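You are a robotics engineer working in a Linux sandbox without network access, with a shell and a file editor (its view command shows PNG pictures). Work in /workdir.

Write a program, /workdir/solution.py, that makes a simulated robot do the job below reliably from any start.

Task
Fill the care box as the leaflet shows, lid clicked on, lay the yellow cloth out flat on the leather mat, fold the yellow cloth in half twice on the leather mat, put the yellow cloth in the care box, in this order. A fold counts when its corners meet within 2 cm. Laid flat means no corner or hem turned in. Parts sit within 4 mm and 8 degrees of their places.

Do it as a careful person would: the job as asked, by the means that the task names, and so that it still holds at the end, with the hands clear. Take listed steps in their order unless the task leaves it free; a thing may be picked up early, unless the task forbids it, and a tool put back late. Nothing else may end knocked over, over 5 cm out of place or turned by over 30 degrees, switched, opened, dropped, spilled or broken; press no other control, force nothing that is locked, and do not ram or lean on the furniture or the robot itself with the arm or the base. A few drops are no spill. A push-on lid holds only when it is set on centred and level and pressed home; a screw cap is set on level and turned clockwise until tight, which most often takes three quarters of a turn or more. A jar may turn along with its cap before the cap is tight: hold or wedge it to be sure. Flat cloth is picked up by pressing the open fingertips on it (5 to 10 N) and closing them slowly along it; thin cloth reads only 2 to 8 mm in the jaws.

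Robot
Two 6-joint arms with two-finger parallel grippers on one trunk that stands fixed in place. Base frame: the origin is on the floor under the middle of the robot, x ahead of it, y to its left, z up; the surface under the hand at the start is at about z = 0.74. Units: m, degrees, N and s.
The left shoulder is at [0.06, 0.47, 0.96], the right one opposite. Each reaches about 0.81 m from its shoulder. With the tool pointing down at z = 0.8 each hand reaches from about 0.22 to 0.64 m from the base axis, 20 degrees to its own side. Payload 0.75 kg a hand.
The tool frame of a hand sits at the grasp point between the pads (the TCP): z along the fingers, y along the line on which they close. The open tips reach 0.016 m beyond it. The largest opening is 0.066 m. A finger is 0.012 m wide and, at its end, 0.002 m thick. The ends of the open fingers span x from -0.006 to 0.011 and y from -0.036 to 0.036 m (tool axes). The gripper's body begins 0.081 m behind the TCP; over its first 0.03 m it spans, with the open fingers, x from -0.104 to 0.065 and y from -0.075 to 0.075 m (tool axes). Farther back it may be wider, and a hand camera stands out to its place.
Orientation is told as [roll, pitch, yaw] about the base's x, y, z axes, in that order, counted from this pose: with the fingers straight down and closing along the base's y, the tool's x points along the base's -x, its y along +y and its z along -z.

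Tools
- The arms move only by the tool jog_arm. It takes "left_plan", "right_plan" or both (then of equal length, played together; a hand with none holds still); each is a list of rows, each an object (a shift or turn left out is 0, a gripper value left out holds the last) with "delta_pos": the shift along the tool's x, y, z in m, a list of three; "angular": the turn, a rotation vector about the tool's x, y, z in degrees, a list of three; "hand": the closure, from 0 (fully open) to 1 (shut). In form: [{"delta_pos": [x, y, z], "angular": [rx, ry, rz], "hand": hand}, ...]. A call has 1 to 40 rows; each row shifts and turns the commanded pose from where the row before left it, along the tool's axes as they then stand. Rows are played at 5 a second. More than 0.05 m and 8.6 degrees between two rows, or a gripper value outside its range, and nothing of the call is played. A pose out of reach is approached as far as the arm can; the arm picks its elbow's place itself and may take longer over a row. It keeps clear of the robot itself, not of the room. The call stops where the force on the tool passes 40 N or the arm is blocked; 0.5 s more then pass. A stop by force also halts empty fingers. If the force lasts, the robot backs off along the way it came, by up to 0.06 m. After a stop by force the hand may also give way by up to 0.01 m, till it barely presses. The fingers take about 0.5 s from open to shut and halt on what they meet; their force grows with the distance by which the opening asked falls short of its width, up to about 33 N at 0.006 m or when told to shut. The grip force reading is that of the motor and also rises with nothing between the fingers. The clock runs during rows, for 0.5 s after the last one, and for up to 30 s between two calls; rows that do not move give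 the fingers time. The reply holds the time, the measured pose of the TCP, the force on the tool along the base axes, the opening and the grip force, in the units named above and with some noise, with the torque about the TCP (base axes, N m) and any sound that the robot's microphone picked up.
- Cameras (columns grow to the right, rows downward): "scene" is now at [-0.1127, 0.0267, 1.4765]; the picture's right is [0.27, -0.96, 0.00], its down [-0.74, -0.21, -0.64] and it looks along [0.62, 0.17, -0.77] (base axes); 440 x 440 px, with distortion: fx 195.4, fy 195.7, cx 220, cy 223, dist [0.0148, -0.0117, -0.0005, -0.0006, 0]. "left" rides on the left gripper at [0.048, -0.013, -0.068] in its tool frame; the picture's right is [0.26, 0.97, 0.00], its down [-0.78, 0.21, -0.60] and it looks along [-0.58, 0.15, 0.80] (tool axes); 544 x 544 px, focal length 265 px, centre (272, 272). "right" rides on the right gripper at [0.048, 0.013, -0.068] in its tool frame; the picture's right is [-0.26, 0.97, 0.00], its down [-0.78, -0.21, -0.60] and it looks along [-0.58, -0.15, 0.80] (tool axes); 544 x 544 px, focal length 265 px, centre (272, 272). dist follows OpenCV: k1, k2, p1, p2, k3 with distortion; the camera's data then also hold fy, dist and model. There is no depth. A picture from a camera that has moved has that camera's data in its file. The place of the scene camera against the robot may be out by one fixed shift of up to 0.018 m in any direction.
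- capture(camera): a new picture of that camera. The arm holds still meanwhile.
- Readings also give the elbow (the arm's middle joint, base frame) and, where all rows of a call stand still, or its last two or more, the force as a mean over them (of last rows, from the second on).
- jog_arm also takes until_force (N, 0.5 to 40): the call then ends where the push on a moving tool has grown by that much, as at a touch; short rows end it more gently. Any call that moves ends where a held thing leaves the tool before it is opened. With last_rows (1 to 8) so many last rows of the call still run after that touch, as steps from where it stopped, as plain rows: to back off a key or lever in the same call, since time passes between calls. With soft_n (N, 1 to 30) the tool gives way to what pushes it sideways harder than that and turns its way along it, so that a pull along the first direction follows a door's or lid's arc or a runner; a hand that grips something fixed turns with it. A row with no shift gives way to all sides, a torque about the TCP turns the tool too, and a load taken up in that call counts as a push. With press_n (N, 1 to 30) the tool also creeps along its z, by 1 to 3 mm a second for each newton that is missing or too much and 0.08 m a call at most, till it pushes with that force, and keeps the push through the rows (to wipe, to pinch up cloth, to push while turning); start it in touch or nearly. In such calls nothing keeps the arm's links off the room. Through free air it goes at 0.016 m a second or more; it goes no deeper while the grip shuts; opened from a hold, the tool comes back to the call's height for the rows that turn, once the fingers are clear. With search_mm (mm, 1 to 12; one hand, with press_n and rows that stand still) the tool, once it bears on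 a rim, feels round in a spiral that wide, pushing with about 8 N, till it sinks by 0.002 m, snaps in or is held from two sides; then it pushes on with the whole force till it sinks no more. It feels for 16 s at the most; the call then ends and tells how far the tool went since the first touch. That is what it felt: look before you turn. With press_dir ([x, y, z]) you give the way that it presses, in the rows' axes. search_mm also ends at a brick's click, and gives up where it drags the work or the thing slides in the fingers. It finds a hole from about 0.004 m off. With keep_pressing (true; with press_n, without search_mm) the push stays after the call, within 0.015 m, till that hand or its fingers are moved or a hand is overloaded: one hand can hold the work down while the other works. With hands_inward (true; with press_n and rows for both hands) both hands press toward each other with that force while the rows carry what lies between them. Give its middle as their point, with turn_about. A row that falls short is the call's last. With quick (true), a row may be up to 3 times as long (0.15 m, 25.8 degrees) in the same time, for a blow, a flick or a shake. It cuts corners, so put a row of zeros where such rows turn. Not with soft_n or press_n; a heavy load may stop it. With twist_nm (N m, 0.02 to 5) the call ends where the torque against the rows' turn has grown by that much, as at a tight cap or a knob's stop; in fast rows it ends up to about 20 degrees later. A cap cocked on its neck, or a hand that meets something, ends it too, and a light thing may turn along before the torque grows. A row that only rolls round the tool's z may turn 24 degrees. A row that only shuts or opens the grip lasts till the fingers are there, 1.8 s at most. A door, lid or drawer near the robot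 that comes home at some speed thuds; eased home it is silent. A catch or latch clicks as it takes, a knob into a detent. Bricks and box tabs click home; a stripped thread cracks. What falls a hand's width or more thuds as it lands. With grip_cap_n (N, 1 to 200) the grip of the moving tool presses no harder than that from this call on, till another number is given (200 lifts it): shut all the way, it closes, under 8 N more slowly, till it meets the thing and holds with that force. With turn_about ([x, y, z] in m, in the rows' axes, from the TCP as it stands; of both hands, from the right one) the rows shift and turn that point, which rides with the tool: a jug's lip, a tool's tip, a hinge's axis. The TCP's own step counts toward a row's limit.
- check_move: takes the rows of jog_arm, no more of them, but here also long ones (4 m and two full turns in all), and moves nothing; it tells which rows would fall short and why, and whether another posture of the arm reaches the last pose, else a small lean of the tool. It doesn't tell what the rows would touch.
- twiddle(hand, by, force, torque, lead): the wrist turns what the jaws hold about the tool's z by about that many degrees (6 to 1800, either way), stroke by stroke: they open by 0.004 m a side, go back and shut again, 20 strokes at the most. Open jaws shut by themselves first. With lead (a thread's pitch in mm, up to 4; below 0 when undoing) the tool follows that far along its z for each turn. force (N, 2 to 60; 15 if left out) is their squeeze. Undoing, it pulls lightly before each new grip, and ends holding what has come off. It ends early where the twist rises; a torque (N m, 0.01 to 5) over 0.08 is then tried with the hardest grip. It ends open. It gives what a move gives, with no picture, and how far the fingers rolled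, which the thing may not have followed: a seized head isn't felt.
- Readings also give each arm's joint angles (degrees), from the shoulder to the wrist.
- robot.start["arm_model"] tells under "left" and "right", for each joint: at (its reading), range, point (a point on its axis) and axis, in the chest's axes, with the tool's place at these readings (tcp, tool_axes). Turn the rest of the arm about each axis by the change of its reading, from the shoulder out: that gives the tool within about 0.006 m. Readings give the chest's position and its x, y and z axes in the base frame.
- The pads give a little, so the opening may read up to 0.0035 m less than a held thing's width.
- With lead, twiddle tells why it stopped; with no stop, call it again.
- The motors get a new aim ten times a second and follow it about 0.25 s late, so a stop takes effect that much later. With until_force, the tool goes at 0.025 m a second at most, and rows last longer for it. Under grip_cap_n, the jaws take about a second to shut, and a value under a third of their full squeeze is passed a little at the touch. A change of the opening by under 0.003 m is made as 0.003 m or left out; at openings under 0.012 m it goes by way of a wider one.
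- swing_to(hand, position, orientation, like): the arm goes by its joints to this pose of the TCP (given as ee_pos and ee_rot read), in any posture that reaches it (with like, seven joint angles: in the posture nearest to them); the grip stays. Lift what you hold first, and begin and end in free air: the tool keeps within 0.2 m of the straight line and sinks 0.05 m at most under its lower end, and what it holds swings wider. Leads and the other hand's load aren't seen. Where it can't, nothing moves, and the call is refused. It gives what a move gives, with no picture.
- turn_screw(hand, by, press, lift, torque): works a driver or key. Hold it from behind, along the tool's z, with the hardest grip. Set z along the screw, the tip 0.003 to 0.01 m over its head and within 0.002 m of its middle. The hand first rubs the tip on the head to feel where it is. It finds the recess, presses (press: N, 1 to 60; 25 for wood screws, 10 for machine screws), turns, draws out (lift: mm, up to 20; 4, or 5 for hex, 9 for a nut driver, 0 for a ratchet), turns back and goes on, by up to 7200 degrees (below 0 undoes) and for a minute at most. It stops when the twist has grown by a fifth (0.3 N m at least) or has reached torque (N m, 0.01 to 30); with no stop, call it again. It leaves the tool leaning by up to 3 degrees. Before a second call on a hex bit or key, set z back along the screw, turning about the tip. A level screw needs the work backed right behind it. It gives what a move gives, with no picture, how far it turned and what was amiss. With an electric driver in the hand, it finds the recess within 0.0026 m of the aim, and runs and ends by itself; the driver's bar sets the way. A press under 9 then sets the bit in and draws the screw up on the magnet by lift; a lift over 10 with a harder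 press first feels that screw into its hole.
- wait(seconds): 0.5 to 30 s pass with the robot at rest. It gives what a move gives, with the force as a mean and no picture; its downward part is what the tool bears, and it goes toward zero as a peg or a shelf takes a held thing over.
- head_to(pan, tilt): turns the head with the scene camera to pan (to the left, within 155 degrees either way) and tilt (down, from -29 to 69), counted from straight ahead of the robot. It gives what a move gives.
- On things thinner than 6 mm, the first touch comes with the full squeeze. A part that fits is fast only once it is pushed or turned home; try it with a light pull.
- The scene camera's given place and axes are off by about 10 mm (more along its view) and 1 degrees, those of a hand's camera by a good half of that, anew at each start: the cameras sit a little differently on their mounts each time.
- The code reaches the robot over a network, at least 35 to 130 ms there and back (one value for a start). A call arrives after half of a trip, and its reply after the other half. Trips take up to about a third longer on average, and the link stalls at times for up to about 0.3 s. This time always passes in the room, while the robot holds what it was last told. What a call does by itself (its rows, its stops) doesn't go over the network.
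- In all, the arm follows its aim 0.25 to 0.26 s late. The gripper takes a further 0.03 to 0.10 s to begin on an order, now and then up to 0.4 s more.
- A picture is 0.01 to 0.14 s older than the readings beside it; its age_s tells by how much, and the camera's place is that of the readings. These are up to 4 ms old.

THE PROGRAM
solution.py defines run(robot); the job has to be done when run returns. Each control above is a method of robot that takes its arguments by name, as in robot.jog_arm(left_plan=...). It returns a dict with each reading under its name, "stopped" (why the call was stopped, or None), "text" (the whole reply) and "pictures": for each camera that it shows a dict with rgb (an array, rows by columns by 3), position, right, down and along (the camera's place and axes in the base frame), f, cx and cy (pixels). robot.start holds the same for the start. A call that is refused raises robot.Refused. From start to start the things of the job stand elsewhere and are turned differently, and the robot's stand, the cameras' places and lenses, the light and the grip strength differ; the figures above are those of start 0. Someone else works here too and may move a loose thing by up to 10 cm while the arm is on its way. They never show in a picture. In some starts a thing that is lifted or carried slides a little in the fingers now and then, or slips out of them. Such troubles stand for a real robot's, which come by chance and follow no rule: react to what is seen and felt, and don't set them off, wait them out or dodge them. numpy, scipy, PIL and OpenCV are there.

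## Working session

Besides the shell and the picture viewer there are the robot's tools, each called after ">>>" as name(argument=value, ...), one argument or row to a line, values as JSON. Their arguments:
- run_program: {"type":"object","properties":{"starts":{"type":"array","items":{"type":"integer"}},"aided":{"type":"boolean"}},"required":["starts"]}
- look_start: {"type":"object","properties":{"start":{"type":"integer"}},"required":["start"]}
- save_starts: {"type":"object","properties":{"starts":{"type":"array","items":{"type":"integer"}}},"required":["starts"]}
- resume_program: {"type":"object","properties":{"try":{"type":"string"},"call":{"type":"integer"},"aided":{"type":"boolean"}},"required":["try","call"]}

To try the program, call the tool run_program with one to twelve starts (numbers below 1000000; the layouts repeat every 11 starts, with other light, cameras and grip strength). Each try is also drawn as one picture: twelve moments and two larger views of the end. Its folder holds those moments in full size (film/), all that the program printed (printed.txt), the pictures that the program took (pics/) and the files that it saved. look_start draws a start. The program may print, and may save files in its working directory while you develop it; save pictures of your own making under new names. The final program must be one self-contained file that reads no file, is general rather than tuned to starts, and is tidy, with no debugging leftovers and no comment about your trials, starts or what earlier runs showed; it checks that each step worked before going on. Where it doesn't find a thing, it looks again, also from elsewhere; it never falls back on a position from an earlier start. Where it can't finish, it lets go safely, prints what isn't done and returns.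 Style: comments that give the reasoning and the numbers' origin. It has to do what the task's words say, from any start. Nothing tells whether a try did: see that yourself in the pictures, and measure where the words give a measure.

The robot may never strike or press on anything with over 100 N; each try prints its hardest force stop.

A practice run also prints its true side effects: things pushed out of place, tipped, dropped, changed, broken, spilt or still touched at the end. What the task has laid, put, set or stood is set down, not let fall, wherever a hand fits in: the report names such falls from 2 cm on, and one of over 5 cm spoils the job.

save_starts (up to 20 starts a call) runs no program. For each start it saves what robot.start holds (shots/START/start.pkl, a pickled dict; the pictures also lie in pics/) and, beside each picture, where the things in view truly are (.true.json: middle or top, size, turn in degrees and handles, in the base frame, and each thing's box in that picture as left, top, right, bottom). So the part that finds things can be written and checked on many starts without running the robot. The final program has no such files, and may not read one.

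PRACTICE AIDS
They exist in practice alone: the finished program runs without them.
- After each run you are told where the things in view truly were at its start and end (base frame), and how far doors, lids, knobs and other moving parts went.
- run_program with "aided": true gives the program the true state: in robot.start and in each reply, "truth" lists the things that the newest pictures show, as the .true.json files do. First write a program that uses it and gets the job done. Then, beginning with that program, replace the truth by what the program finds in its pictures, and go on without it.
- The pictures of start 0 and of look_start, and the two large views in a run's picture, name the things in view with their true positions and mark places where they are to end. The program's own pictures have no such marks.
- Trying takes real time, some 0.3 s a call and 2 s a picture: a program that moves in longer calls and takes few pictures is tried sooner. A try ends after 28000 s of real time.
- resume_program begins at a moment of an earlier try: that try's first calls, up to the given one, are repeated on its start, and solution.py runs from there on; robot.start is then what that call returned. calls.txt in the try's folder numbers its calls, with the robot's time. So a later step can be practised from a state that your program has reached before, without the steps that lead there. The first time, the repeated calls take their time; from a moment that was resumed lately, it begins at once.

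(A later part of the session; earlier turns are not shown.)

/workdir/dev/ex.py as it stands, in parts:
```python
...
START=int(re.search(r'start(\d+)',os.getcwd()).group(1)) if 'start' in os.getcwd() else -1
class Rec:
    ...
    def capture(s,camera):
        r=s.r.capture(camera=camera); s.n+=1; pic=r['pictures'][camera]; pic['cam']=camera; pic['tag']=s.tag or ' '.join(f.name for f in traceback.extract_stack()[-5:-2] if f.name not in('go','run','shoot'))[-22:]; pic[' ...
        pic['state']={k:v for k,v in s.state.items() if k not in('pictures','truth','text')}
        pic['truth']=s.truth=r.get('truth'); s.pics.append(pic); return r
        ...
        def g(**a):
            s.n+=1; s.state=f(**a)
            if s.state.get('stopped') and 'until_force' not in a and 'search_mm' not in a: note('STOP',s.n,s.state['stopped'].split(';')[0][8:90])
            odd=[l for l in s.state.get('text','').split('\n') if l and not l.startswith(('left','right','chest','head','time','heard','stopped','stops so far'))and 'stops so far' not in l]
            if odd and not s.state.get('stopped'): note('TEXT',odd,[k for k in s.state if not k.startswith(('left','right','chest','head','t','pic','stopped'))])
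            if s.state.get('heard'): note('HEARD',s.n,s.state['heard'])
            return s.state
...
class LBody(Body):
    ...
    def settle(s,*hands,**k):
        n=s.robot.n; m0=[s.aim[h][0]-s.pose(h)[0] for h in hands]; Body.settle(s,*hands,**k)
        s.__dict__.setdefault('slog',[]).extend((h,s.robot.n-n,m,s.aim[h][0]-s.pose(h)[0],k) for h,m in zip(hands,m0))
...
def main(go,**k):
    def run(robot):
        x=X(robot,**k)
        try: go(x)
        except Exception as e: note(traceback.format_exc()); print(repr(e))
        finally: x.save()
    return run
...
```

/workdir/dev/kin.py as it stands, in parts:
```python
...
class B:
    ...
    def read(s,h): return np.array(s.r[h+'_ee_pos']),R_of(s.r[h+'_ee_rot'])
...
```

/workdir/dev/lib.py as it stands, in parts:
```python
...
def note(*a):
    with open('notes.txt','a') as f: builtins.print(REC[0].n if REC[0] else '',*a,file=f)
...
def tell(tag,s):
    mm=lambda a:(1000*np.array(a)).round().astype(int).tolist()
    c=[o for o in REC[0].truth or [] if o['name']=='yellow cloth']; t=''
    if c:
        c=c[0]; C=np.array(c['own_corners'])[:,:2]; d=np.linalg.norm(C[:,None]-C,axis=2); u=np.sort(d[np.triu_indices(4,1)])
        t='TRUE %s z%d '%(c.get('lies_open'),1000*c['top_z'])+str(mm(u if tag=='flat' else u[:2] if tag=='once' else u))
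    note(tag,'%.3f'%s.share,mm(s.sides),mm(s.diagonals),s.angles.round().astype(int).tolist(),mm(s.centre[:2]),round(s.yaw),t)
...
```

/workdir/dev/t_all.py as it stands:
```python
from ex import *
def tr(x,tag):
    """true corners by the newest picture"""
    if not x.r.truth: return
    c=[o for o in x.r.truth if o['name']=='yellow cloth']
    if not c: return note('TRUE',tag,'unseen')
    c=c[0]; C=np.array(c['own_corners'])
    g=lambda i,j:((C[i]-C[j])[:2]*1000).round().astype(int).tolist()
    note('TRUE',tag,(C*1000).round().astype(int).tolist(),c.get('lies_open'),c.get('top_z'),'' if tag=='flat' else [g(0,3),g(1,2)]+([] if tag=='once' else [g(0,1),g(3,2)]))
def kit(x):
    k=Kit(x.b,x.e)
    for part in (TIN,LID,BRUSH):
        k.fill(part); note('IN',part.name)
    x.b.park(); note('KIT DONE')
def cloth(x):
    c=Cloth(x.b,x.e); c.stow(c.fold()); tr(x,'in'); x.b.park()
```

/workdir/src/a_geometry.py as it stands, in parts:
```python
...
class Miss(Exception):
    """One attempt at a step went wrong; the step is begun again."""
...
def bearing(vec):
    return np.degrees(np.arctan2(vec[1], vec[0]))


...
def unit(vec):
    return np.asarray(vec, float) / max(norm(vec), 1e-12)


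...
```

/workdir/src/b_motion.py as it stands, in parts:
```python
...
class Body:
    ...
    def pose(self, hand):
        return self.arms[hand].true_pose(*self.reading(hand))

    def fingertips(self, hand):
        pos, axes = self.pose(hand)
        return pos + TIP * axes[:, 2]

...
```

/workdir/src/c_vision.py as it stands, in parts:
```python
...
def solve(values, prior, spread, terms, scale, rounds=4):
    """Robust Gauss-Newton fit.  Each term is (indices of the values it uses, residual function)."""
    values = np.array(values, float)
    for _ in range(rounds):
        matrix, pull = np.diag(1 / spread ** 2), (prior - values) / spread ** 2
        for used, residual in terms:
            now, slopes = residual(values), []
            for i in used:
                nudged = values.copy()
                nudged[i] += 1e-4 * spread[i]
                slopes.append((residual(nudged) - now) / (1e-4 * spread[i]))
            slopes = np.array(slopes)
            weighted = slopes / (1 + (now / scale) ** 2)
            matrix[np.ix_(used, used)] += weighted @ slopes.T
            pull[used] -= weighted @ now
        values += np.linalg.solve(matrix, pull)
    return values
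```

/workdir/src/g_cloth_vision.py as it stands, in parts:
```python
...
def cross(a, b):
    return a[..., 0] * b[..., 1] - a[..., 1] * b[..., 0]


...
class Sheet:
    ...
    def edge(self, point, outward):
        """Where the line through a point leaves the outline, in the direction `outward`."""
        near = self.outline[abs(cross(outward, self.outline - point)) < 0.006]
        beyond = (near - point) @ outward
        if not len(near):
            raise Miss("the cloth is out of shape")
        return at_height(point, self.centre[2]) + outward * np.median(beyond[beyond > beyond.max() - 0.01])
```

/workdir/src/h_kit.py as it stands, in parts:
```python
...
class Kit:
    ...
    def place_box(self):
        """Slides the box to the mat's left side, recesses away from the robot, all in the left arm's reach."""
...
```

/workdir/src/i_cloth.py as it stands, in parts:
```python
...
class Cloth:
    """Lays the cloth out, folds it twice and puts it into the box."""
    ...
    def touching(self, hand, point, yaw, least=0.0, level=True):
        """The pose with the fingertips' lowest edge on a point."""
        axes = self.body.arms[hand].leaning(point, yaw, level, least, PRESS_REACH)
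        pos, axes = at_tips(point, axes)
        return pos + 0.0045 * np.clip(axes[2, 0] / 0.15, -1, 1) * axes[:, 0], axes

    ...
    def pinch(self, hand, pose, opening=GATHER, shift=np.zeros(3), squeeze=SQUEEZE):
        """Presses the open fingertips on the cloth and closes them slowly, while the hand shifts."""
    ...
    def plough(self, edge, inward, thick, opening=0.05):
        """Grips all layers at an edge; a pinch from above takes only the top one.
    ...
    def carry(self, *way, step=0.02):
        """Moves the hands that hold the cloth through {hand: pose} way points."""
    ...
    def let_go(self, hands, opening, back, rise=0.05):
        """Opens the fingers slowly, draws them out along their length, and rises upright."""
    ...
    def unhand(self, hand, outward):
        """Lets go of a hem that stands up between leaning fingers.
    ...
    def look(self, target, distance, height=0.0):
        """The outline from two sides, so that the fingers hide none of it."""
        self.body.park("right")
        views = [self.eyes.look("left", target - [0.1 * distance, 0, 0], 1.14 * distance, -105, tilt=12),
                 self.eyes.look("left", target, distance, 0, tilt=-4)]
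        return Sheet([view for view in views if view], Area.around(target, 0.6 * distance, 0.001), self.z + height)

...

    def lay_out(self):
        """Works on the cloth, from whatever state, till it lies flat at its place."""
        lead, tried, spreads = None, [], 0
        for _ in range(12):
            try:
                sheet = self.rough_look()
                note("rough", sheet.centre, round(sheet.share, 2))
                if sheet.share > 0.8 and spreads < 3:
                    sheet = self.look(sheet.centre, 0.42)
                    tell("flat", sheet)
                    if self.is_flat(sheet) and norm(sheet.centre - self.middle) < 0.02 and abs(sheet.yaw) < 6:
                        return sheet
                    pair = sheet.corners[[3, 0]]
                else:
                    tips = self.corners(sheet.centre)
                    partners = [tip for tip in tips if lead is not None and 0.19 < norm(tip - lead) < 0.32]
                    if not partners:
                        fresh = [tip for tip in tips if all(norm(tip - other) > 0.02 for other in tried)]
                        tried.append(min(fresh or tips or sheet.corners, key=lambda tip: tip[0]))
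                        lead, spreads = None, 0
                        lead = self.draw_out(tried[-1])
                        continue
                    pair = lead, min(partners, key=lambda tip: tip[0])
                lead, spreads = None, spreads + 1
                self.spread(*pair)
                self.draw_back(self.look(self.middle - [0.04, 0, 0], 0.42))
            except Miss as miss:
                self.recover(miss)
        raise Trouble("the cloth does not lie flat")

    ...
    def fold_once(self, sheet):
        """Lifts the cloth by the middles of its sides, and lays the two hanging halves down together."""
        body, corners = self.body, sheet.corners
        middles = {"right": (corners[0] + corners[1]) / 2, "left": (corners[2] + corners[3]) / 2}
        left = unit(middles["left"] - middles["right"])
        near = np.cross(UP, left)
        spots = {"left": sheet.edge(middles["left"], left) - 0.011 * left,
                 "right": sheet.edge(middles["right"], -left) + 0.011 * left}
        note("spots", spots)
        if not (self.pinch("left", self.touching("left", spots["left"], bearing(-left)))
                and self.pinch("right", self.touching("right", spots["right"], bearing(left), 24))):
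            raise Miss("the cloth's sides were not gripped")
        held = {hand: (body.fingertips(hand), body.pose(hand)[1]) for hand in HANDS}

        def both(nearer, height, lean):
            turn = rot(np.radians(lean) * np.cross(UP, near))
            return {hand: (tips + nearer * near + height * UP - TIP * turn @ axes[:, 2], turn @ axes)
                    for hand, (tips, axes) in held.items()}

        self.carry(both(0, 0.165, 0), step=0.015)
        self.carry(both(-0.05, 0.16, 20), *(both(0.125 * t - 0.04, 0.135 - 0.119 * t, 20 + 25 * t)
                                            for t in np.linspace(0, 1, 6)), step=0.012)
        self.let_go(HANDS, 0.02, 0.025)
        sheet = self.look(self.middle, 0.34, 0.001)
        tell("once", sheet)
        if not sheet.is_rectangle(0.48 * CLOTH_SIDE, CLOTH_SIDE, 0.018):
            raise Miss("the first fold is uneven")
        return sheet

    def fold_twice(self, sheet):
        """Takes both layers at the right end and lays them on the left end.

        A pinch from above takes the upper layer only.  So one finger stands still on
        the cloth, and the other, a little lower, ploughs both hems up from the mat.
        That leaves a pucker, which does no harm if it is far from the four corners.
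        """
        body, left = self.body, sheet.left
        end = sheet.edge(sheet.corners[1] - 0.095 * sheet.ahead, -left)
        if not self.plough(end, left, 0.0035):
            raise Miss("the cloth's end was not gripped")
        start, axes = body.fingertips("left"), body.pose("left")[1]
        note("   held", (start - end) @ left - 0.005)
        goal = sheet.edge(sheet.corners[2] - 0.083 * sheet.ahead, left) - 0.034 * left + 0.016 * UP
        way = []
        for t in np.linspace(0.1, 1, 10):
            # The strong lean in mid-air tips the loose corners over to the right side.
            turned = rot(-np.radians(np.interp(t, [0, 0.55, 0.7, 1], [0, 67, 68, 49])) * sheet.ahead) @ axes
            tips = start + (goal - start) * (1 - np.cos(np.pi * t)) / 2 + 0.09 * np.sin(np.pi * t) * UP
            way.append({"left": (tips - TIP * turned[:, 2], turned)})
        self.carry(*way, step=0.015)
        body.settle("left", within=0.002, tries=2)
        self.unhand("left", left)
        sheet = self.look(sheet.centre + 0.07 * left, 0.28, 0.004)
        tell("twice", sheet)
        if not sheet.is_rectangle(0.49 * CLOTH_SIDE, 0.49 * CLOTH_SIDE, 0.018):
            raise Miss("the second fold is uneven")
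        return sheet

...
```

```bash
cd /workdir; cat > dev/t_v1.py <<'E'
from t_all import *
def pr(x,tag):
    x.r.tag='probe '+tag; x.r.capture(camera='scene'); x.r.tag=''
    c=[o for o in x.r.truth or [] if o['name']=='yellow cloth']
    if not c: return note('Q',tag,'unseen')
    C=np.array(c[0]['own_corners'])*1000; g=lambda i,j:(C[i]-C[j]).round().astype(int).tolist()
    note('Q',tag,'D-A',g(3,0),'C-B',g(2,1),*(['B-A',g(1,0),'C-D',g(2,3)] if tag[0]=='2' else ['A',C[0].round().astype(int).tolist(),'B',C[1].round().astype(int).tolist()]),'top',round(1000*c[0]['top_z']))
def flat(x,c):
    Kit(x.b,x.e).place_box()
    return c.lay_out(4)
def fold1(x,c,sheet,squeeze,variants):
    body, corners = c.body, sheet.corners
    middles = {"right": (corners[0] + corners[1]) / 2, "left": (corners[2] + corners[3]) / 2}
    left = unit(middles["left"] - middles["right"]); near = np.cross(UP, left)
    spots = {"left": sheet.edge(middles["left"], left) - 0.011 * left, "right": sheet.edge(middles["right"], -left) + 0.011 * left}
    if not (c.pinch("left", c.touching("left", spots["left"], bearing(-left)),squeeze=squeeze)
            and c.pinch("right", c.touching("right", spots["right"], bearing(left), 24),squeeze=squeeze)): raise Miss("the cloth's sides were not gripped")
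    held = {hand: (body.fingertips(hand), body.pose(hand)[1]) for hand in HANDS}
    note('   moved',[(1000*(held[h][0]-spots[h])).round().tolist() for h in HANDS])
    def both(nearer, height, lean):
        turn = rot(np.radians(lean) * np.cross(UP, near))
        return {hand: (tips + nearer * near + height * UP - TIP * turn @ axes[:, 2], turn @ axes) for hand, (tips, axes) in held.items()}
    for k,v in enumerate(variants):
        c.carry(both(0.04*(k>0), 0.165, 0), step=0.015)
        if k==0: pr(x,'1 hang')
        if v==0:
            c.carry(both(-0.05, 0.16, 20), *(both(0.125 * t - 0.04, 0.135 - 0.119 * t, 20 + 25 * t) for t in np.linspace(0, 1, 6)), step=0.012); pr(x,'1 V0')
            c.carry(both(0.135,0.016,45),step=0.012); pr(x,'1 V0+drag')
        if v==1:
            c.carry(both(-0.07, 0.16, 30), *(both(0.205 * t - 0.07, 0.15 - 0.134 * t, 30 + 15 * t) for t in np.linspace(0, 1, 6)), step=0.012); pr(x,'1 V1')
        if v==2:
            c.carry(both(-0.04, 0.16, 0), *(both(0.175 * t - 0.04, 0.15 - 0.134 * t, 45 * t**2) for t in np.linspace(0, 1, 6)), step=0.012); pr(x,'1 V2')
    c.let_go(HANDS, 0.02, 0.025); pr(x,'1 end')
    sheet = c.look(c.middle-[0.04,0,0], 0.34, 0.001); tell("once", sheet)
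    return sheet
def fold2(x,c,sheet,a,opening,variants):
    body, left, ahead = c.body, sheet.left, sheet.ahead
    end = sheet.edge(sheet.corners[1] - a * ahead, -left)
    if not c.plough(end, left, 0.0035, opening): raise Miss("the cloth's end was not gripped")
    pr(x,'2 shut')
    start, axes = body.fingertips("left"), body.pose("left")[1]
    goal = sheet.edge(sheet.corners[2] - (a-0.006) * ahead, left) - (opening-0.016) * left + 0.016 * UP
    def at(tips,lean):
        turned = rot(-np.radians(lean) * ahead) @ axes
        return {"left": (tips - TIP * turned[:, 2], turned)}
    arc=lambda t: at(start + (goal - start) * (1 - np.cos(np.pi * t)) / 2 + 0.09 * np.sin(np.pi * t) * UP, np.interp(t, [0, 0.55, 0.7, 1], [0, 67, 68, 49]))
    c.carry(*map(arc,np.linspace(0.1,0.5,5)),step=0.015)
    for k,v in enumerate(variants):
        if k: c.carry(at(goal+0.07*UP-0.03*left,55),arc(0.5),step=0.015)
        if v is None: c.carry(*map(arc,np.linspace(0.6,1,5)),step=0.015)
        else:
            cx,cy,h=v; off=cx*ahead+cy*left
            c.carry(at(goal+0.5*off-0.04*left+(h+0.03)*UP,60),at(goal+off+h*UP,58),at(goal+0.3*off+0.15*h*UP,49),at(goal,49),step=0.012)
        pr(x,f'2 {v}')
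    body.settle("left", within=0.002, tries=2)
    c.unhand("left", left); pr(x,'2 end')
    sheet = c.look(sheet.centre + 0.07 * left, 0.28, 0.004); tell("twice", sheet)
def go(x):
    c=Cloth(x.b,x.e); i=START if START<11 else 11
    s=flat(x,c)
    s=fold1(x,c,s,(15,200)[i%2],[(0,1,2),(1,2,0),(2,0,1)][i%3])
    a=(0.04,0.06,0.085)[i//4]; h=0.025+0.6*a
    V=[(0.04,0,h),(0.03,0.03,h),(0,0.04,h),None]; V=V[i%4:]+V[:i%4]
    note('a',a); fold2(x,c,s,a,0.04,V)
E
python3 - <<'E'
import re
s=open('/workdir/src/i_cloth.py').read()
s=s.replace('def lay_out(self):','def lay_out(self, rounds=12):').replace('for _ in range(12):','for _ in range(rounds):')
open('/workdir/src/i_cloth.py','w').write(s)
E
cat > solution.py <<'E'
import sys; sys.path.insert(0,'/workdir/dev')
from t_v1 import *
run=main(go)
E
python3 -c "import solution"
```

```text
(no output)
```

>>> run_program(
  starts=[0,1,2,3,4,5,6,7,8,9,10,15],
  aided=true,
)

```text
start 0: the program ran to its end; ended at 310 s after 189 calls; force stops 1, the hardest at 40 N; side effects: none; picture: runs/103_start0/film.png
truly, at the start (base frame, m): care box middle [0.435, 0.39, 0.753], turned -28.0 degrees; polish tin middle [0.567, -0.036, 0.759], turned -91.0 degrees; polish brush middle [0.638, -0.175, 0.757], turned 77.0 degrees; polish tin lid middle [0.513, -0.116, 0.745], turned -83.0 degrees; yellow cloth middle [0.389, -0.132, 0.758], its own corners [[0.358, -0.022, 0.741], [0.364, -0.124, 0.741], [0.49, -0.228, 0.741], [0.319, -0.151, 0.741]], 24% lying open; leather mat top [0.455, 0.195, 0.742], turned -90.0 degrees; care box top [0.418, 0.357, 0.747], turned -28.0 degrees; long candle arm middle [0.31, -0.595, 0.769], turned -90.0 degrees; candlestick foot middle [0.49, -0.595, 0.819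], turned -90.0 degrees; drip pan middle [0.41, -0.355, 0.745], turned -90.0 degrees; drip pan middle [0.315, -0.355, 0.745], turned -90.0 degrees
truly, at the end (base frame, m): care box middle [0.454, 0.504, 0.751], turned -90.0 degrees; polish tin middle [0.567, -0.036, 0.759], turned -91.0 degrees; polish brush middle [0.638, -0.175, 0.757], turned 77.0 degrees; polish tin lid middle [0.513, -0.116, 0.745], turned -83.0 degrees; yellow cloth middle [0.458, 0.24, 0.752], its own corners [[0.503, 0.322, 0.743], [0.481, 0.281, 0.744], [0.505, 0.3, 0.752], [0.477, 0.308, 0.743]], 23% lying open; leather mat top [0.455, 0.195, 0.742], turned -90.0 degrees; care box top [0.417, 0.503, 0.745], turned -90.0 degrees; drip pan middle [0.315, -0.355, 0.745], turned -90.0 degrees; drip pan middle [0.41, -0.355, 0.745], turned -90.0 degrees; long candle arm middle [0.31, -0.595, 0.769], turned -90.0 degrees; drip pan middle [0.315, -0.26, 0.745], turned -90.0 degrees; care kit leaflet middle [0.791, 0.219, 0.873], turned -81.0 degrees; drip pan middle [0.41, -0.26, 0.745], turned -90.0 degrees; drip pan middle [0.5, -0.307, 0.745], turned -90.0 degrees; candlestick foot middle [0.49, -0.595, 0.819], turned -90.0 degrees; short candle arm middle [0.585, -0.32, 0.767], turned -90.0 degrees

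start 1: the program ran to its end; ended at 259 s after 165 calls; force stops 1, the hardest at 43 N; side effects: none; picture: runs/103_start1/film.png
truly, at the start (base frame, m): care box middle [0.425, 0.459, 0.752], turned 81.0 degrees; polish tin middle [0.517, -0.023, 0.759], turned -69.0 degrees; polish brush middle [0.651, -0.134, 0.757], turned 77.0 degrees; polish tin lid middle [0.557, -0.11, 0.745], turned 173.0 degrees; yellow cloth middle [0.389, -0.132, 0.758], its own corners [[0.358, -0.022, 0.741], [0.364, -0.124, 0.741], [0.49, -0.229, 0.741], [0.319, -0.151, 0.741]], 24% lying open; leather mat top [0.455, 0.195, 0.742], turned -90.0 degrees; care box top [0.461, 0.453, 0.746], turned 81.0 degrees; drip pan middle [0.315, -0.26, 0.745], turned -90.0 degrees; drip pan middle [0.41, -0.26, 0.745], turned -90.0 degrees; drip pan middle [0.315, -0.355, 0.745], turned -90.0 degrees; drip pan middle [0.5, -0.307, 0.745], turned -90.0 degrees; drip pan middle [0.41, -0.355, 0.745], turned -90.0 degrees; short candle arm middle [0.585, -0.32, 0.767], turned -90.0 degrees
truly, at the end (base frame, m): care box middle [0.46, 0.501, 0.751], turned -92.0 degrees; polish tin middle [0.517, -0.023, 0.759], turned -69.0 degrees; polish brush middle [0.651, -0.134, 0.757], turned 77.0 degrees; polish tin lid middle [0.557, -0.11, 0.745], turned 173.0 degrees; yellow cloth middle [0.532, 0.143, 0.748], its own corners [[0.532, 0.297, 0.743], [0.607, 0.027, 0.744], [0.609, 0.023, 0.743], [0.529, 0.294, 0.743]], 39% lying open; leather mat top [0.455, 0.195, 0.742], turned -90.0 degrees; care box top [0.423, 0.502, 0.745], turned -92.0 degrees; drip pan middle [0.315, -0.355, 0.745], turned -90.0 degrees; drip pan middle [0.41, -0.355, 0.745], turned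 -90.0 degrees; long candle arm middle [0.31, -0.595, 0.769], turned -90.0 degrees; care kit leaflet middle [0.821, 0.238, 0.873], turned -90.0 degrees; drip pan middle [0.315, -0.26, 0.745], turned -90.0 degrees; drip pan middle [0.41, -0.26, 0.745], turned -90.0 degrees; drip pan middle [0.5, -0.307, 0.745], turned -90.0 degrees; candlestick foot middle [0.49, -0.595, 0.819], turned -90.0 degrees; short candle arm middle [0.585, -0.32, 0.767], turned -90.0 degrees
Miss("the cloth's end was not gripped")

start 2: the program ran to its end; ended at 356 s after 209 calls; force stops 2, the hardest at 43 N; side effects: none; picture: runs/103_start2/film.png
truly, at the start (base frame, m): care box middle [0.457, 0.382, 0.753], turned 84.0 degrees; polish tin middle [0.476, -0.088, 0.759], turned -104.0 degrees; polish brush middle [0.615, -0.075, 0.757], turned -3.0 degrees; polish tin lid middle [0.607, -0.167, 0.745], turned 68.0 degrees; yellow cloth middle [0.389, -0.132, 0.758], its own corners [[0.358, -0.022, 0.741], [0.364, -0.124, 0.741], [0.49, -0.229, 0.741], [0.319, -0.151, 0.741]], 24% lying open; leather mat top [0.455, 0.195, 0.742], turned -90.0 degrees; care box top [0.494, 0.378, 0.747], turned 84.0 degrees; drip pan middle [0.315, -0.26, 0.745], turned -90.0 degrees; drip pan middle [0.41, -0.26, 0.745], turned -90.0 degrees; drip pan middle [0.5, -0.307, 0.745], turned -90.0 degrees; drip pan middle [0.315, -0.355, 0.745], turned -90.0 degrees; drip pan middle [0.41, -0.355, 0.745], turned -90.0 degrees; short candle arm middle [0.585, -0.32, 0.767], turned -90.0 degrees
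truly, at the end (base frame, m): care box middle [0.439, 0.502, 0.751], turned -91.0 degrees; polish tin middle [0.476, -0.088, 0.759], turned -104.0 degrees; polish brush middle [0.615, -0.075, 0.757], turned -3.0 degrees; polish tin lid middle [0.607, -0.167, 0.745], turned 68.0 degrees; yellow cloth middle [0.356, 0.198, 0.744], its own corners [[0.43, 0.349, 0.743], [0.422, 0.057, 0.743], [0.412, 0.044, 0.743], [0.426, 0.338, 0.743]], 51% lying open; leather mat top [0.455, 0.195, 0.742], turned -90.0 degrees; care box top [0.402, 0.502, 0.745], turned -91.0 degrees; drip pan middle [0.41, -0.26, 0.745], turned -90.0 degrees; drip pan middle [0.5, -0.307, 0.745], turned -90.0 degrees; drip pan middle [0.315, -0.355, 0.745], turned -90.0 degrees; drip pan middle [0.41, -0.355, 0.745], turned -90.0 degrees; short candle arm middle [0.585, -0.32, 0.767], turned -90.0 degrees
Miss('the fingers met something hard')

start 3: the program ran to its end; ended at 197 s after 139 calls; force stops 2, the hardest at 47 N; side effects: none; picture: runs/103_start3/film.png
truly, at the start (base frame, m): care box middle [0.387, 0.442, 0.752], turned -178.0 degrees; polish tin middle [0.661, 0.179, 0.76], turned -9.0 degrees; polish brush middle [0.559, -0.066, 0.757], turned -2.0 degrees; polish tin lid middle [0.614, -0.151, 0.745], turned 100.0 degrees; yellow cloth middle [0.389, -0.132, 0.758], its own corners [[0.358, -0.022, 0.741], [0.364, -0.124, 0.741], [0.49, -0.228, 0.741], [0.319, -0.151, 0.741]], 24% lying open; leather mat top [0.455, 0.195, 0.742], turned -90.0 degrees; care box top [0.385, 0.479, 0.746], turned -178.0 degrees; drip pan middle [0.315, -0.26, 0.745], turned -90.0 degrees; drip pan middle [0.41, -0.26, 0.745], turned -90.0 degrees; drip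 pan middle [0.5, -0.307, 0.745], turned -90.0 degrees; drip pan middle [0.315, -0.355, 0.745], turned -90.0 degrees; drip pan middle [0.41, -0.355, 0.745], turned -90.0 degrees; care kit leaflet middle [0.812, 0.159, 0.873], turned -87.0 degrees; short candle arm middle [0.585, -0.32, 0.767], turned -90.0 degrees
truly, at the end (base frame, m): care box middle [0.457, 0.502, 0.751], turned -90.0 degrees; polish tin middle [0.661, 0.179, 0.76], turned -9.0 degrees; polish brush middle [0.559, -0.066, 0.757], turned -2.0 degrees; polish tin lid middle [0.614, -0.151, 0.745], turned 100.0 degrees; yellow cloth middle [0.392, 0.02, 0.755], its own corners [[0.467, 0.028, 0.743], [0.388, -0.003, 0.744], [0.309, 0.002, 0.748], [0.39, 0.124, 0.743]], 22% lying open; leather mat top [0.455, 0.195, 0.742], turned -90.0 degrees; care box top [0.42, 0.502, 0.745], turned -90.0 degrees; drip pan middle [0.315, -0.355, 0.745], turned -90.0 degrees; drip pan middle [0.315, -0.26, 0.745], turned -90.0 degrees; drip pan middle [0.41, -0.355, 0.745], turned -90.0 degrees; long candle arm middle [0.31, -0.595, 0.769], turned -90.0 degrees; drip pan middle [0.41, -0.26, 0.745], turned -90.0 degrees; drip pan middle [0.5, -0.307, 0.745], turned -90.0 degrees; candlestick foot middle [0.49, -0.595, 0.819], turned -90.0 degrees; short candle arm middle [0.585, -0.32, 0.767], turned -90.0 degrees
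Trouble('the cloth does not lie flat')

start 4: the program ran to its end; ended at 248 s after 162 calls; force stops 1, the hardest at 51 N; side effects: care cloth is still touched; picture: runs/103_start4/film.png
truly, at the start (base frame, m): care box middle [0.489, 0.428, 0.752], turned -101.0 degrees; polish tin middle [0.465, -0.044, 0.759], turned -2.0 degrees; polish brush middle [0.68, -0.155, 0.757], turned -9.0 degrees; polish tin lid middle [0.568, -0.142, 0.745], turned 91.0 degrees; yellow cloth middle [0.389, -0.132, 0.758], its own corners [[0.358, -0.022, 0.741], [0.364, -0.124, 0.741], [0.49, -0.229, 0.741], [0.319, -0.151, 0.741]], 24% lying open; leather mat top [0.455, 0.195, 0.742], turned -90.0 degrees; care box top [0.453, 0.435, 0.746], turned -101.0 degrees; long candle arm middle [0.31, -0.595, 0.769], turned -90.0 degrees; candlestick foot middle [0.49, -0.595, 0.819], turned -90.0 degrees
truly, at the end (base frame, m): care box middle [0.442, 0.504, 0.751], turned -90.0 degrees; polish tin middle [0.465, -0.044, 0.759], turned -2.0 degrees; polish brush middle [0.68, -0.155, 0.757], turned -9.0 degrees; polish tin lid middle [0.568, -0.142, 0.745], turned 91.0 degrees; yellow cloth middle [0.375, 0.224, 0.744], its own corners [[0.451, 0.369, 0.748], [0.429, 0.081, 0.744], [0.431, 0.069, 0.743], [0.449, 0.36, 0.743]], 49% lying open; leather mat top [0.455, 0.195, 0.742], turned -90.0 degrees; care box top [0.405, 0.503, 0.745], turned -90.0 degrees; drip pan middle [0.315, -0.26, 0.745], turned -90.0 degrees; drip pan middle [0.41, -0.26, 0.745], turned -90.0 degrees; care kit leaflet middle [0.796, 0.173, 0.873], turned -96.0 degrees; drip pan middle [0.315, -0.355, 0.745], turned -90.0 degrees; drip pan middle [0.5, -0.307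, 0.745], turned -90.0 degrees; drip pan middle [0.41, -0.355, 0.745], turned -90.0 degrees
Miss("the cloth's end was not gripped")

start 5: the program ran to its end; ended at 277 s after 167 calls; force stops 0; side effects: care cloth is still touched; picture: runs/103_start5/film.png
truly, at the start (base frame, m): care box middle [0.471, 0.415, 0.753], turned -11.0 degrees; polish tin middle [0.521, -0.056, 0.759], turned 172.0 degrees; polish brush middle [0.608, -0.087, 0.757], turned 102.0 degrees; polish tin lid middle [0.522, -0.142, 0.745], turned 95.0 degrees; yellow cloth middle [0.389, -0.132, 0.758], its own corners [[0.358, -0.022, 0.741], [0.364, -0.124, 0.741], [0.49, -0.228, 0.741], [0.319, -0.151, 0.741]], 24% lying open; leather mat top [0.455, 0.195, 0.742], turned -90.0 degrees; care box top [0.464, 0.378, 0.747], turned -11.0 degrees; drip pan middle [0.315, -0.26, 0.745], turned -90.0 degrees; drip pan middle [0.41, -0.26, 0.745], turned -90.0 degrees; drip pan middle [0.315, -0.355, 0.745], turned -90.0 degrees; drip pan middle [0.5, -0.307, 0.745], turned -90.0 degrees; drip pan middle [0.41, -0.355, 0.745], turned -90.0 degrees; short candle arm middle [0.585, -0.32, 0.767], turned -90.0 degrees
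truly, at the end (base frame, m): care box middle [0.448, 0.503, 0.751], turned -90.0 degrees; polish tin middle [0.521, -0.056, 0.759], turned 172.0 degrees; polish brush middle [0.608, -0.087, 0.757], turned 102.0 degrees; polish tin lid middle [0.522, -0.142, 0.745], turned 95.0 degrees; yellow cloth middle [0.364, 0.22, 0.744], its own corners [[0.444, 0.365, 0.743], [0.417, 0.076, 0.744], [0.421, 0.067, 0.743], [0.439, 0.357, 0.743]], 50% lying open; leather mat top [0.455, 0.195, 0.742], turned -90.0 degrees; care box top [0.411, 0.504, 0.745], turned -90.0 degrees; drip pan middle [0.315, -0.355, 0.745], turned -90.0 degrees; drip pan middle [0.41, -0.355, 0.745], turned -90.0 degrees; long candle arm middle [0.31, -0.595, 0.769], turned -90.0 degrees; drip pan middle [0.315, -0.26, 0.745], turned -90.0 degrees; drip pan middle [0.41, -0.26, 0.745], turned -90.0 degrees; drip pan middle [0.5, -0.307, 0.745], turned -90.0 degrees; candlestick foot middle [0.49, -0.595, 0.819], turned -90.0 degrees; short candle arm middle [0.585, -0.32, 0.767], turned -90.0 degrees
Miss("the cloth's end was not gripped")

start 6: the program ran to its end; ended at 257 s after 173 calls; force stops 0; side effects: none; picture: runs/103_start6/film.png
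truly, at the start (base frame, m): care box middle [0.489, 0.421, 0.753], turned -162.0 degrees; polish tin middle [0.576, -0.02, 0.759], turned -97.0 degrees; polish brush middle [0.676, 0.196, 0.757], turned -101.0 degrees; polish tin lid middle [0.616, -0.114, 0.745], turned -123.0 degrees; yellow cloth middle [0.389, -0.132, 0.758], its own corners [[0.358, -0.022, 0.741], [0.364, -0.124, 0.741], [0.49, -0.229, 0.741], [0.319, -0.151, 0.741]], 24% lying open; leather mat top [0.455, 0.195, 0.742], turned -90.0 degrees; care box top [0.478, 0.456, 0.746], turned -162.0 degrees; long candle arm middle [0.31, -0.595, 0.769], turned -90.0 degrees; candlestick foot middle [0.49, -0.595, 0.819], turned -90.0 degrees; drip pan middle [0.41, -0.355, 0.745], turned -90.0 degrees; drip pan middle [0.315, -0.355, 0.745], turned -90.0 degrees; candlestick leaflet middle [0.779, -0.595, 0.873], turned -90.0 degrees; drip pan middle [0.5, -0.307, 0.745], turned -90.0 degrees
truly, at the end (base frame, m): care box middle [0.45, 0.504, 0.751], turned -90.0 degrees; polish tin middle [0.576, -0.02, 0.759], turned -97.0 degrees; polish brush middle [0.676, 0.196, 0.757], turned -101.0 degrees; polish tin lid middle [0.616, -0.114, 0.745], turned -123.0 degrees; yellow cloth middle [0.333, 0.192, 0.735], its own corners [[0.468, 0.345, 0.743], [0.467, 0.056, 0.743], [0.243, 0.043, 0.685], [0.24, 0.327, 0.682]], 80% lying open; leather mat top [0.455, 0.195, 0.742], turned -90.0 degrees; care box top [0.413, 0.504, 0.745], turned -90.0 degrees; drip pan middle [0.315, -0.355, 0.745], turned -90.0 degrees; drip pan middle [0.41, -0.355, 0.745], turned -90.0 degrees; long candle arm middle [0.31, -0.595, 0.769], turned -90.0 degrees; drip pan middle [0.315, -0.26, 0.745], turned -90.0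 degrees; drip pan middle [0.41, -0.26, 0.745], turned -90.0 degrees; drip pan middle [0.5, -0.307, 0.745], turned -90.0 degrees; candlestick foot middle [0.49, -0.595, 0.819], turned -90.0 degrees; short candle arm middle [0.585, -0.32, 0.767], turned -90.0 degrees; flat offcut middle [0.265, 0.752, 0.888], turned -173.0 degrees
Trouble('the cloth does not lie flat')

start 7: the program ran to its end; ended at 308 s after 186 calls; force stops 0; side effects: none; picture: runs/103_start7/film.png
truly, at the start (base frame, m): care box middle [0.454, 0.416, 0.753], turned 59.0 degrees; polish tin middle [0.493, -0.046, 0.759], turned -85.0 degrees; polish brush middle [0.628, -0.075, 0.757], turned -74.0 degrees; polish tin lid middle [0.661, 0.113, 0.747], turned 31.0 degrees; yellow cloth middle [0.389, -0.132, 0.758], its own corners [[0.358, -0.022, 0.741], [0.364, -0.124, 0.741], [0.49, -0.229, 0.741], [0.319, -0.151, 0.741]], 24% lying open; leather mat top [0.455, 0.195, 0.742], turned -90.0 degrees; care box top [0.486, 0.397, 0.747], turned 59.0 degrees; drip pan middle [0.315, -0.26, 0.745], turned -90.0 degrees; drip pan middle [0.41, -0.26, 0.745], turned -90.0 degrees; drip pan middle [0.315, -0.355, 0.745], turned -90.0 degrees; drip pan middle [0.41, -0.355, 0.745], turned -90.0 degrees; drip pan middle [0.5, -0.307, 0.745], turned -90.0 degrees
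truly, at the end (base frame, m): care box middle [0.443, 0.503, 0.751], turned -91.0 degrees; polish tin middle [0.493, -0.046, 0.759], turned -85.0 degrees; polish brush middle [0.628, -0.075, 0.757], turned -74.0 degrees; polish tin lid middle [0.661, 0.113, 0.747], turned 31.0 degrees; yellow cloth middle [0.365, 0.313, 0.748], its own corners [[0.431, 0.359, 0.743], [0.408, 0.394, 0.775], [0.412, 0.304, 0.746], [0.427, 0.354, 0.742]], 24% lying open; leather mat top [0.455, 0.195, 0.742], turned -90.0 degrees; care box top [0.406, 0.503, 0.745], turned -91.0 degrees; drip pan middle [0.315, -0.355, 0.745], turned -90.0 degrees; drip pan middle [0.41, -0.355, 0.745], turned -90.0 degrees; long candle arm middle [0.31, -0.595, 0.769], turned -90.0 degrees; drip pan middle [0.315, -0.26, 0.745], turned -90.0 degrees; drip pan middle [0.41, -0.26, 0.745], turned -90.0 degrees; drip pan middle [0.5, -0.307, 0.745], turned -90.0 degrees; candlestick foot middle [0.49, -0.595, 0.819], turned -90.0 degrees; short candle arm middle [0.585, -0.32, 0.767], turned -90.0 degrees

start 8: the program ran to its end; ended at 222 s after 143 calls; force stops 1, the hardest at 42 N; side effects: none; picture: runs/103_start8/film.png
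truly, at the start (base frame, m): care box middle [0.537, 0.444, 0.753], turned -9.0 degrees; polish tin middle [0.483, -0.009, 0.759], turned 81.0 degrees; polish brush middle [0.625, 0.081, 0.759], turned 124.0 degrees; polish tin lid middle [0.615, -0.061, 0.745], turned -85.0 degrees; yellow cloth middle [0.389, -0.082, 0.758], its own corners [[0.358, 0.028, 0.741], [0.364, -0.074, 0.741], [0.49, -0.179, 0.741], [0.319, -0.101, 0.741]], 24% lying open; leather mat top [0.455, 0.245, 0.742], turned -90.0 degrees; care box top [0.531, 0.408, 0.747], turned -9.0 degrees; drip pan middle [0.315, -0.21, 0.745], turned -90.0 degrees; drip pan middle [0.41, -0.21, 0.745], turned -90.0 degrees; care kit leaflet middle [0.805, 0.309, 0.873], turned -87.0 degrees; drip pan middle [0.315, -0.305, 0.745], turned -90.0 degrees; drip pan middle [0.41, -0.305, 0.745], turned -90.0 degrees
truly, at the end (base frame, m): care box middle [0.456, 0.553, 0.751], turned -91.0 degrees; polish tin middle [0.483, -0.009, 0.759], turned 81.0 degrees; polish brush middle [0.625, 0.081, 0.759], turned 124.0 degrees; polish tin lid middle [0.615, -0.061, 0.745], turned -85.0 degrees; yellow cloth middle [0.398, 0.191, 0.757], its own corners [[0.429, 0.067, 0.746], [0.327, 0.146, 0.753], [0.321, 0.27, 0.765], [0.39, 0.139, 0.799]], 28% lying open; leather mat top [0.455, 0.245, 0.742], turned -90.0 degrees; care box top [0.419, 0.553, 0.745], turned -91.0 degrees; long candle arm middle [0.31, -0.545, 0.769], turned -90.0 degrees; drip pan middle [0.315, -0.305, 0.745], turned -90.0 degrees; drip pan middle [0.41, -0.305, 0.745], turned -90.0 degrees; candlestick foot middle [0.49, -0.545, 0.819], turned -90.0 degrees; drip pan middle [0.315, -0.21, 0.745], turned -90.0 degrees; drip pan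 middle [0.41, -0.21, 0.745], turned -90.0 degrees; drip pan middle [0.5, -0.257, 0.745], turned -90.0 degrees; care kit leaflet middle [0.805, 0.309, 0.873], turned -87.0 degrees; short candle arm middle [0.585, -0.27, 0.767], turned -90.0 degrees
Trouble('the cloth does not lie flat')

start 9: the program ran to its end; ended at 219 s after 144 calls; force stops 1, the hardest at 45 N; side effects: none; picture: runs/103_start9/film.png
truly, at the start (base frame, m): care box middle [0.414, 0.419, 0.753], turned 177.0 degrees; polish tin middle [0.59, -0.036, 0.759], turned -91.0 degrees; polish brush middle [0.645, -0.203, 0.757], turned -90.0 degrees; polish tin lid middle [0.522, -0.143, 0.745], turned 49.0 degrees; yellow cloth middle [0.389, -0.132, 0.758], its own corners [[0.358, -0.022, 0.741], [0.364, -0.124, 0.741], [0.49, -0.229, 0.741], [0.319, -0.151, 0.741]], 24% lying open; leather mat top [0.455, 0.195, 0.742], turned -90.0 degrees; care box top [0.416, 0.456, 0.746], turned 177.0 degrees; long candle arm middle [0.31, -0.595, 0.769], turned -90.0 degrees; candlestick foot middle [0.49, -0.595, 0.819], turned -90.0 degrees; care kit leaflet middle [0.771, 0.144, 0.873], turned -89.0 degrees; drip pan middle [0.41, -0.355, 0.745], turned -90.0 degrees; drip pan middle [0.315, -0.355, 0.745], turned -90.0 degrees
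truly, at the end (base frame, m): care box middle [0.444, 0.503, 0.751], turned -90.0 degrees; polish tin middle [0.59, -0.036, 0.759], turned -91.0 degrees; polish brush middle [0.645, -0.203, 0.757], turned -90.0 degrees; polish tin lid middle [0.522, -0.143, 0.745], turned 49.0 degrees; yellow cloth middle [0.398, 0.216, 0.757], its own corners [[0.363, 0.157, 0.743], [0.488, 0.146, 0.75], [0.369, 0.216, 0.747], [0.351, 0.217, 0.743]], 19% lying open; care box top [0.407, 0.503, 0.745], turned -90.0 degrees; drip pan middle [0.315, -0.355, 0.745], turned -90.0 degrees; drip pan middle [0.41, -0.355, 0.745], turned -90.0 degrees; long candle arm middle [0.31, -0.595, 0.769], turned -90.0 degrees; drip pan middle [0.315, -0.26, 0.745], turned -90.0 degrees; drip pan middle [0.41, -0.26, 0.745], turned -90.0 degrees; drip pan middle [0.5, -0.307, 0.745], turned -90.0 degrees; care kit leaflet middle [0.771, 0.144, 0.873], turned -89.0 degrees; candlestick foot middle [0.49, -0.595, 0.819], turned -90.0 degrees; short candle arm middle [0.585, -0.32, 0.767], turned -90.0 degrees
Trouble('the cloth does not lie flat')

start 10: the program ran to its end; ended at 250 s after 166 calls; force stops 1, the hardest at 57 N; side effects: none; picture: runs/103_start10/film.png
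truly, at the start (base frame, m): care box middle [0.491, 0.42, 0.753], turned -123.0 degrees; polish tin middle [0.479, -0.052, 0.759], turned 141.0 degrees; polish brush middle [0.599, -0.077, 0.757], turned -94.0 degrees; polish tin lid middle [0.688, -0.198, 0.745], turned -65.0 degrees; yellow cloth middle [0.389, -0.132, 0.758], its own corners [[0.358, -0.022, 0.741], [0.364, -0.124, 0.741], [0.49, -0.229, 0.741], [0.319, -0.151, 0.741]], 24% lying open; leather mat top [0.455, 0.195, 0.742], turned -90.0 degrees; care box top [0.46, 0.441, 0.746], turned -123.0 degrees; drip pan middle [0.315, -0.26, 0.745], turned -90.0 degrees; drip pan middle [0.41, -0.26, 0.745], turned -90.0 degrees; drip pan middle [0.5, -0.307, 0.745], turned -90.0 degrees; drip pan middle [0.315, -0.355, 0.745], turned -90.0 degrees; drip pan middle [0.41, -0.355, 0.745], turned -90.0 degrees; short candle arm middle [0.585, -0.32, 0.767], turned -90.0 degrees
truly, at the end (base frame, m): care box middle [0.448, 0.503, 0.751], turned -90.0 degrees; polish tin middle [0.479, -0.052, 0.759], turned 141.0 degrees; polish brush middle [0.599, -0.077, 0.757], turned -94.0 degrees; polish tin lid middle [0.688, -0.198, 0.745], turned -65.0 degrees; yellow cloth middle [0.375, 0.215, 0.744], its own corners [[0.451, 0.363, 0.743], [0.435, 0.071, 0.744], [0.437, 0.062, 0.743], [0.449, 0.358, 0.743]], 50% lying open; leather mat top [0.455, 0.195, 0.742], turned -90.0 degrees; care box top [0.411, 0.503, 0.745], turned -90.0 degrees; drip pan middle [0.315, -0.26, 0.745], turned -90.0 degrees; drip pan middle [0.41, -0.26, 0.745], turned -90.0 degrees; drip pan middle [0.315, -0.355, 0.745], turned -90.0 degrees; drip pan middle [0.5, -0.307, 0.745], turned -90.0 degrees; drip pan middle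 [0.41, -0.355, 0.745], turned -90.0 degrees; care kit leaflet middle [0.8, 0.261, 0.873], turned -88.0 degrees
Miss('the cloth slipped')

start 15: the program ran to its end; ended at 305 s after 191 calls; force stops 1, the hardest at 53 N; side effects: none; picture: runs/103_start15/film.png
truly, at the start (base frame, m): care box middle [0.489, 0.428, 0.752], turned -101.0 degrees; polish tin middle [0.465, -0.044, 0.759], turned -2.0 degrees; polish brush middle [0.68, -0.155, 0.757], turned -9.0 degrees; polish tin lid middle [0.568, -0.142, 0.745], turned 91.0 degrees; yellow cloth middle [0.389, -0.132, 0.758], its own corners [[0.358, -0.022, 0.741], [0.364, -0.124, 0.741], [0.49, -0.229, 0.741], [0.319, -0.151, 0.741]], 24% lying open; leather mat top [0.455, 0.195, 0.742], turned -90.0 degrees; care box top [0.453, 0.435, 0.746], turned -101.0 degrees; drip pan middle [0.315, -0.26, 0.745], turned -90.0 degrees; drip pan middle [0.41, -0.26, 0.745], turned -90.0 degrees; drip pan middle [0.315, -0.355, 0.745], turned -90.0 degrees
truly, at the end (base frame, m): care box middle [0.441, 0.504, 0.751], turned -91.0 degrees; polish tin middle [0.465, -0.044, 0.759], turned -2.0 degrees; polish brush middle [0.68, -0.155, 0.757], turned -9.0 degrees; polish tin lid middle [0.568, -0.142, 0.745], turned 91.0 degrees; yellow cloth middle [0.35, 0.34, 0.75], its own corners [[0.427, 0.344, 0.743], [0.369, 0.259, 0.743], [0.337, 0.249, 0.746], [0.422, 0.34, 0.743]], 19% lying open; leather mat top [0.455, 0.195, 0.742], turned -90.0 degrees; care box top [0.404, 0.504, 0.745], turned -91.0 degrees; drip pan middle [0.315, -0.355, 0.745], turned -90.0 degrees; drip pan middle [0.41, -0.355, 0.745], turned -90.0 degrees; long candle arm middle [0.31, -0.595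, 0.769], turned -90.0 degrees; drip pan middle [0.315, -0.26, 0.745], turned -90.0 degrees; drip pan middle [0.41, -0.26, 0.745], turned -90.0 degrees; drip pan middle [0.5, -0.307, 0.745], turned -90.0 degrees; candlestick foot middle [0.49, -0.595, 0.819], turned -90.0 degrees; short candle arm middle [0.585, -0.32, 0.767], turned -90.0 degrees; care kit leaflet middle [0.796, 0.173, 0.873], turned -96.0 degrees
```

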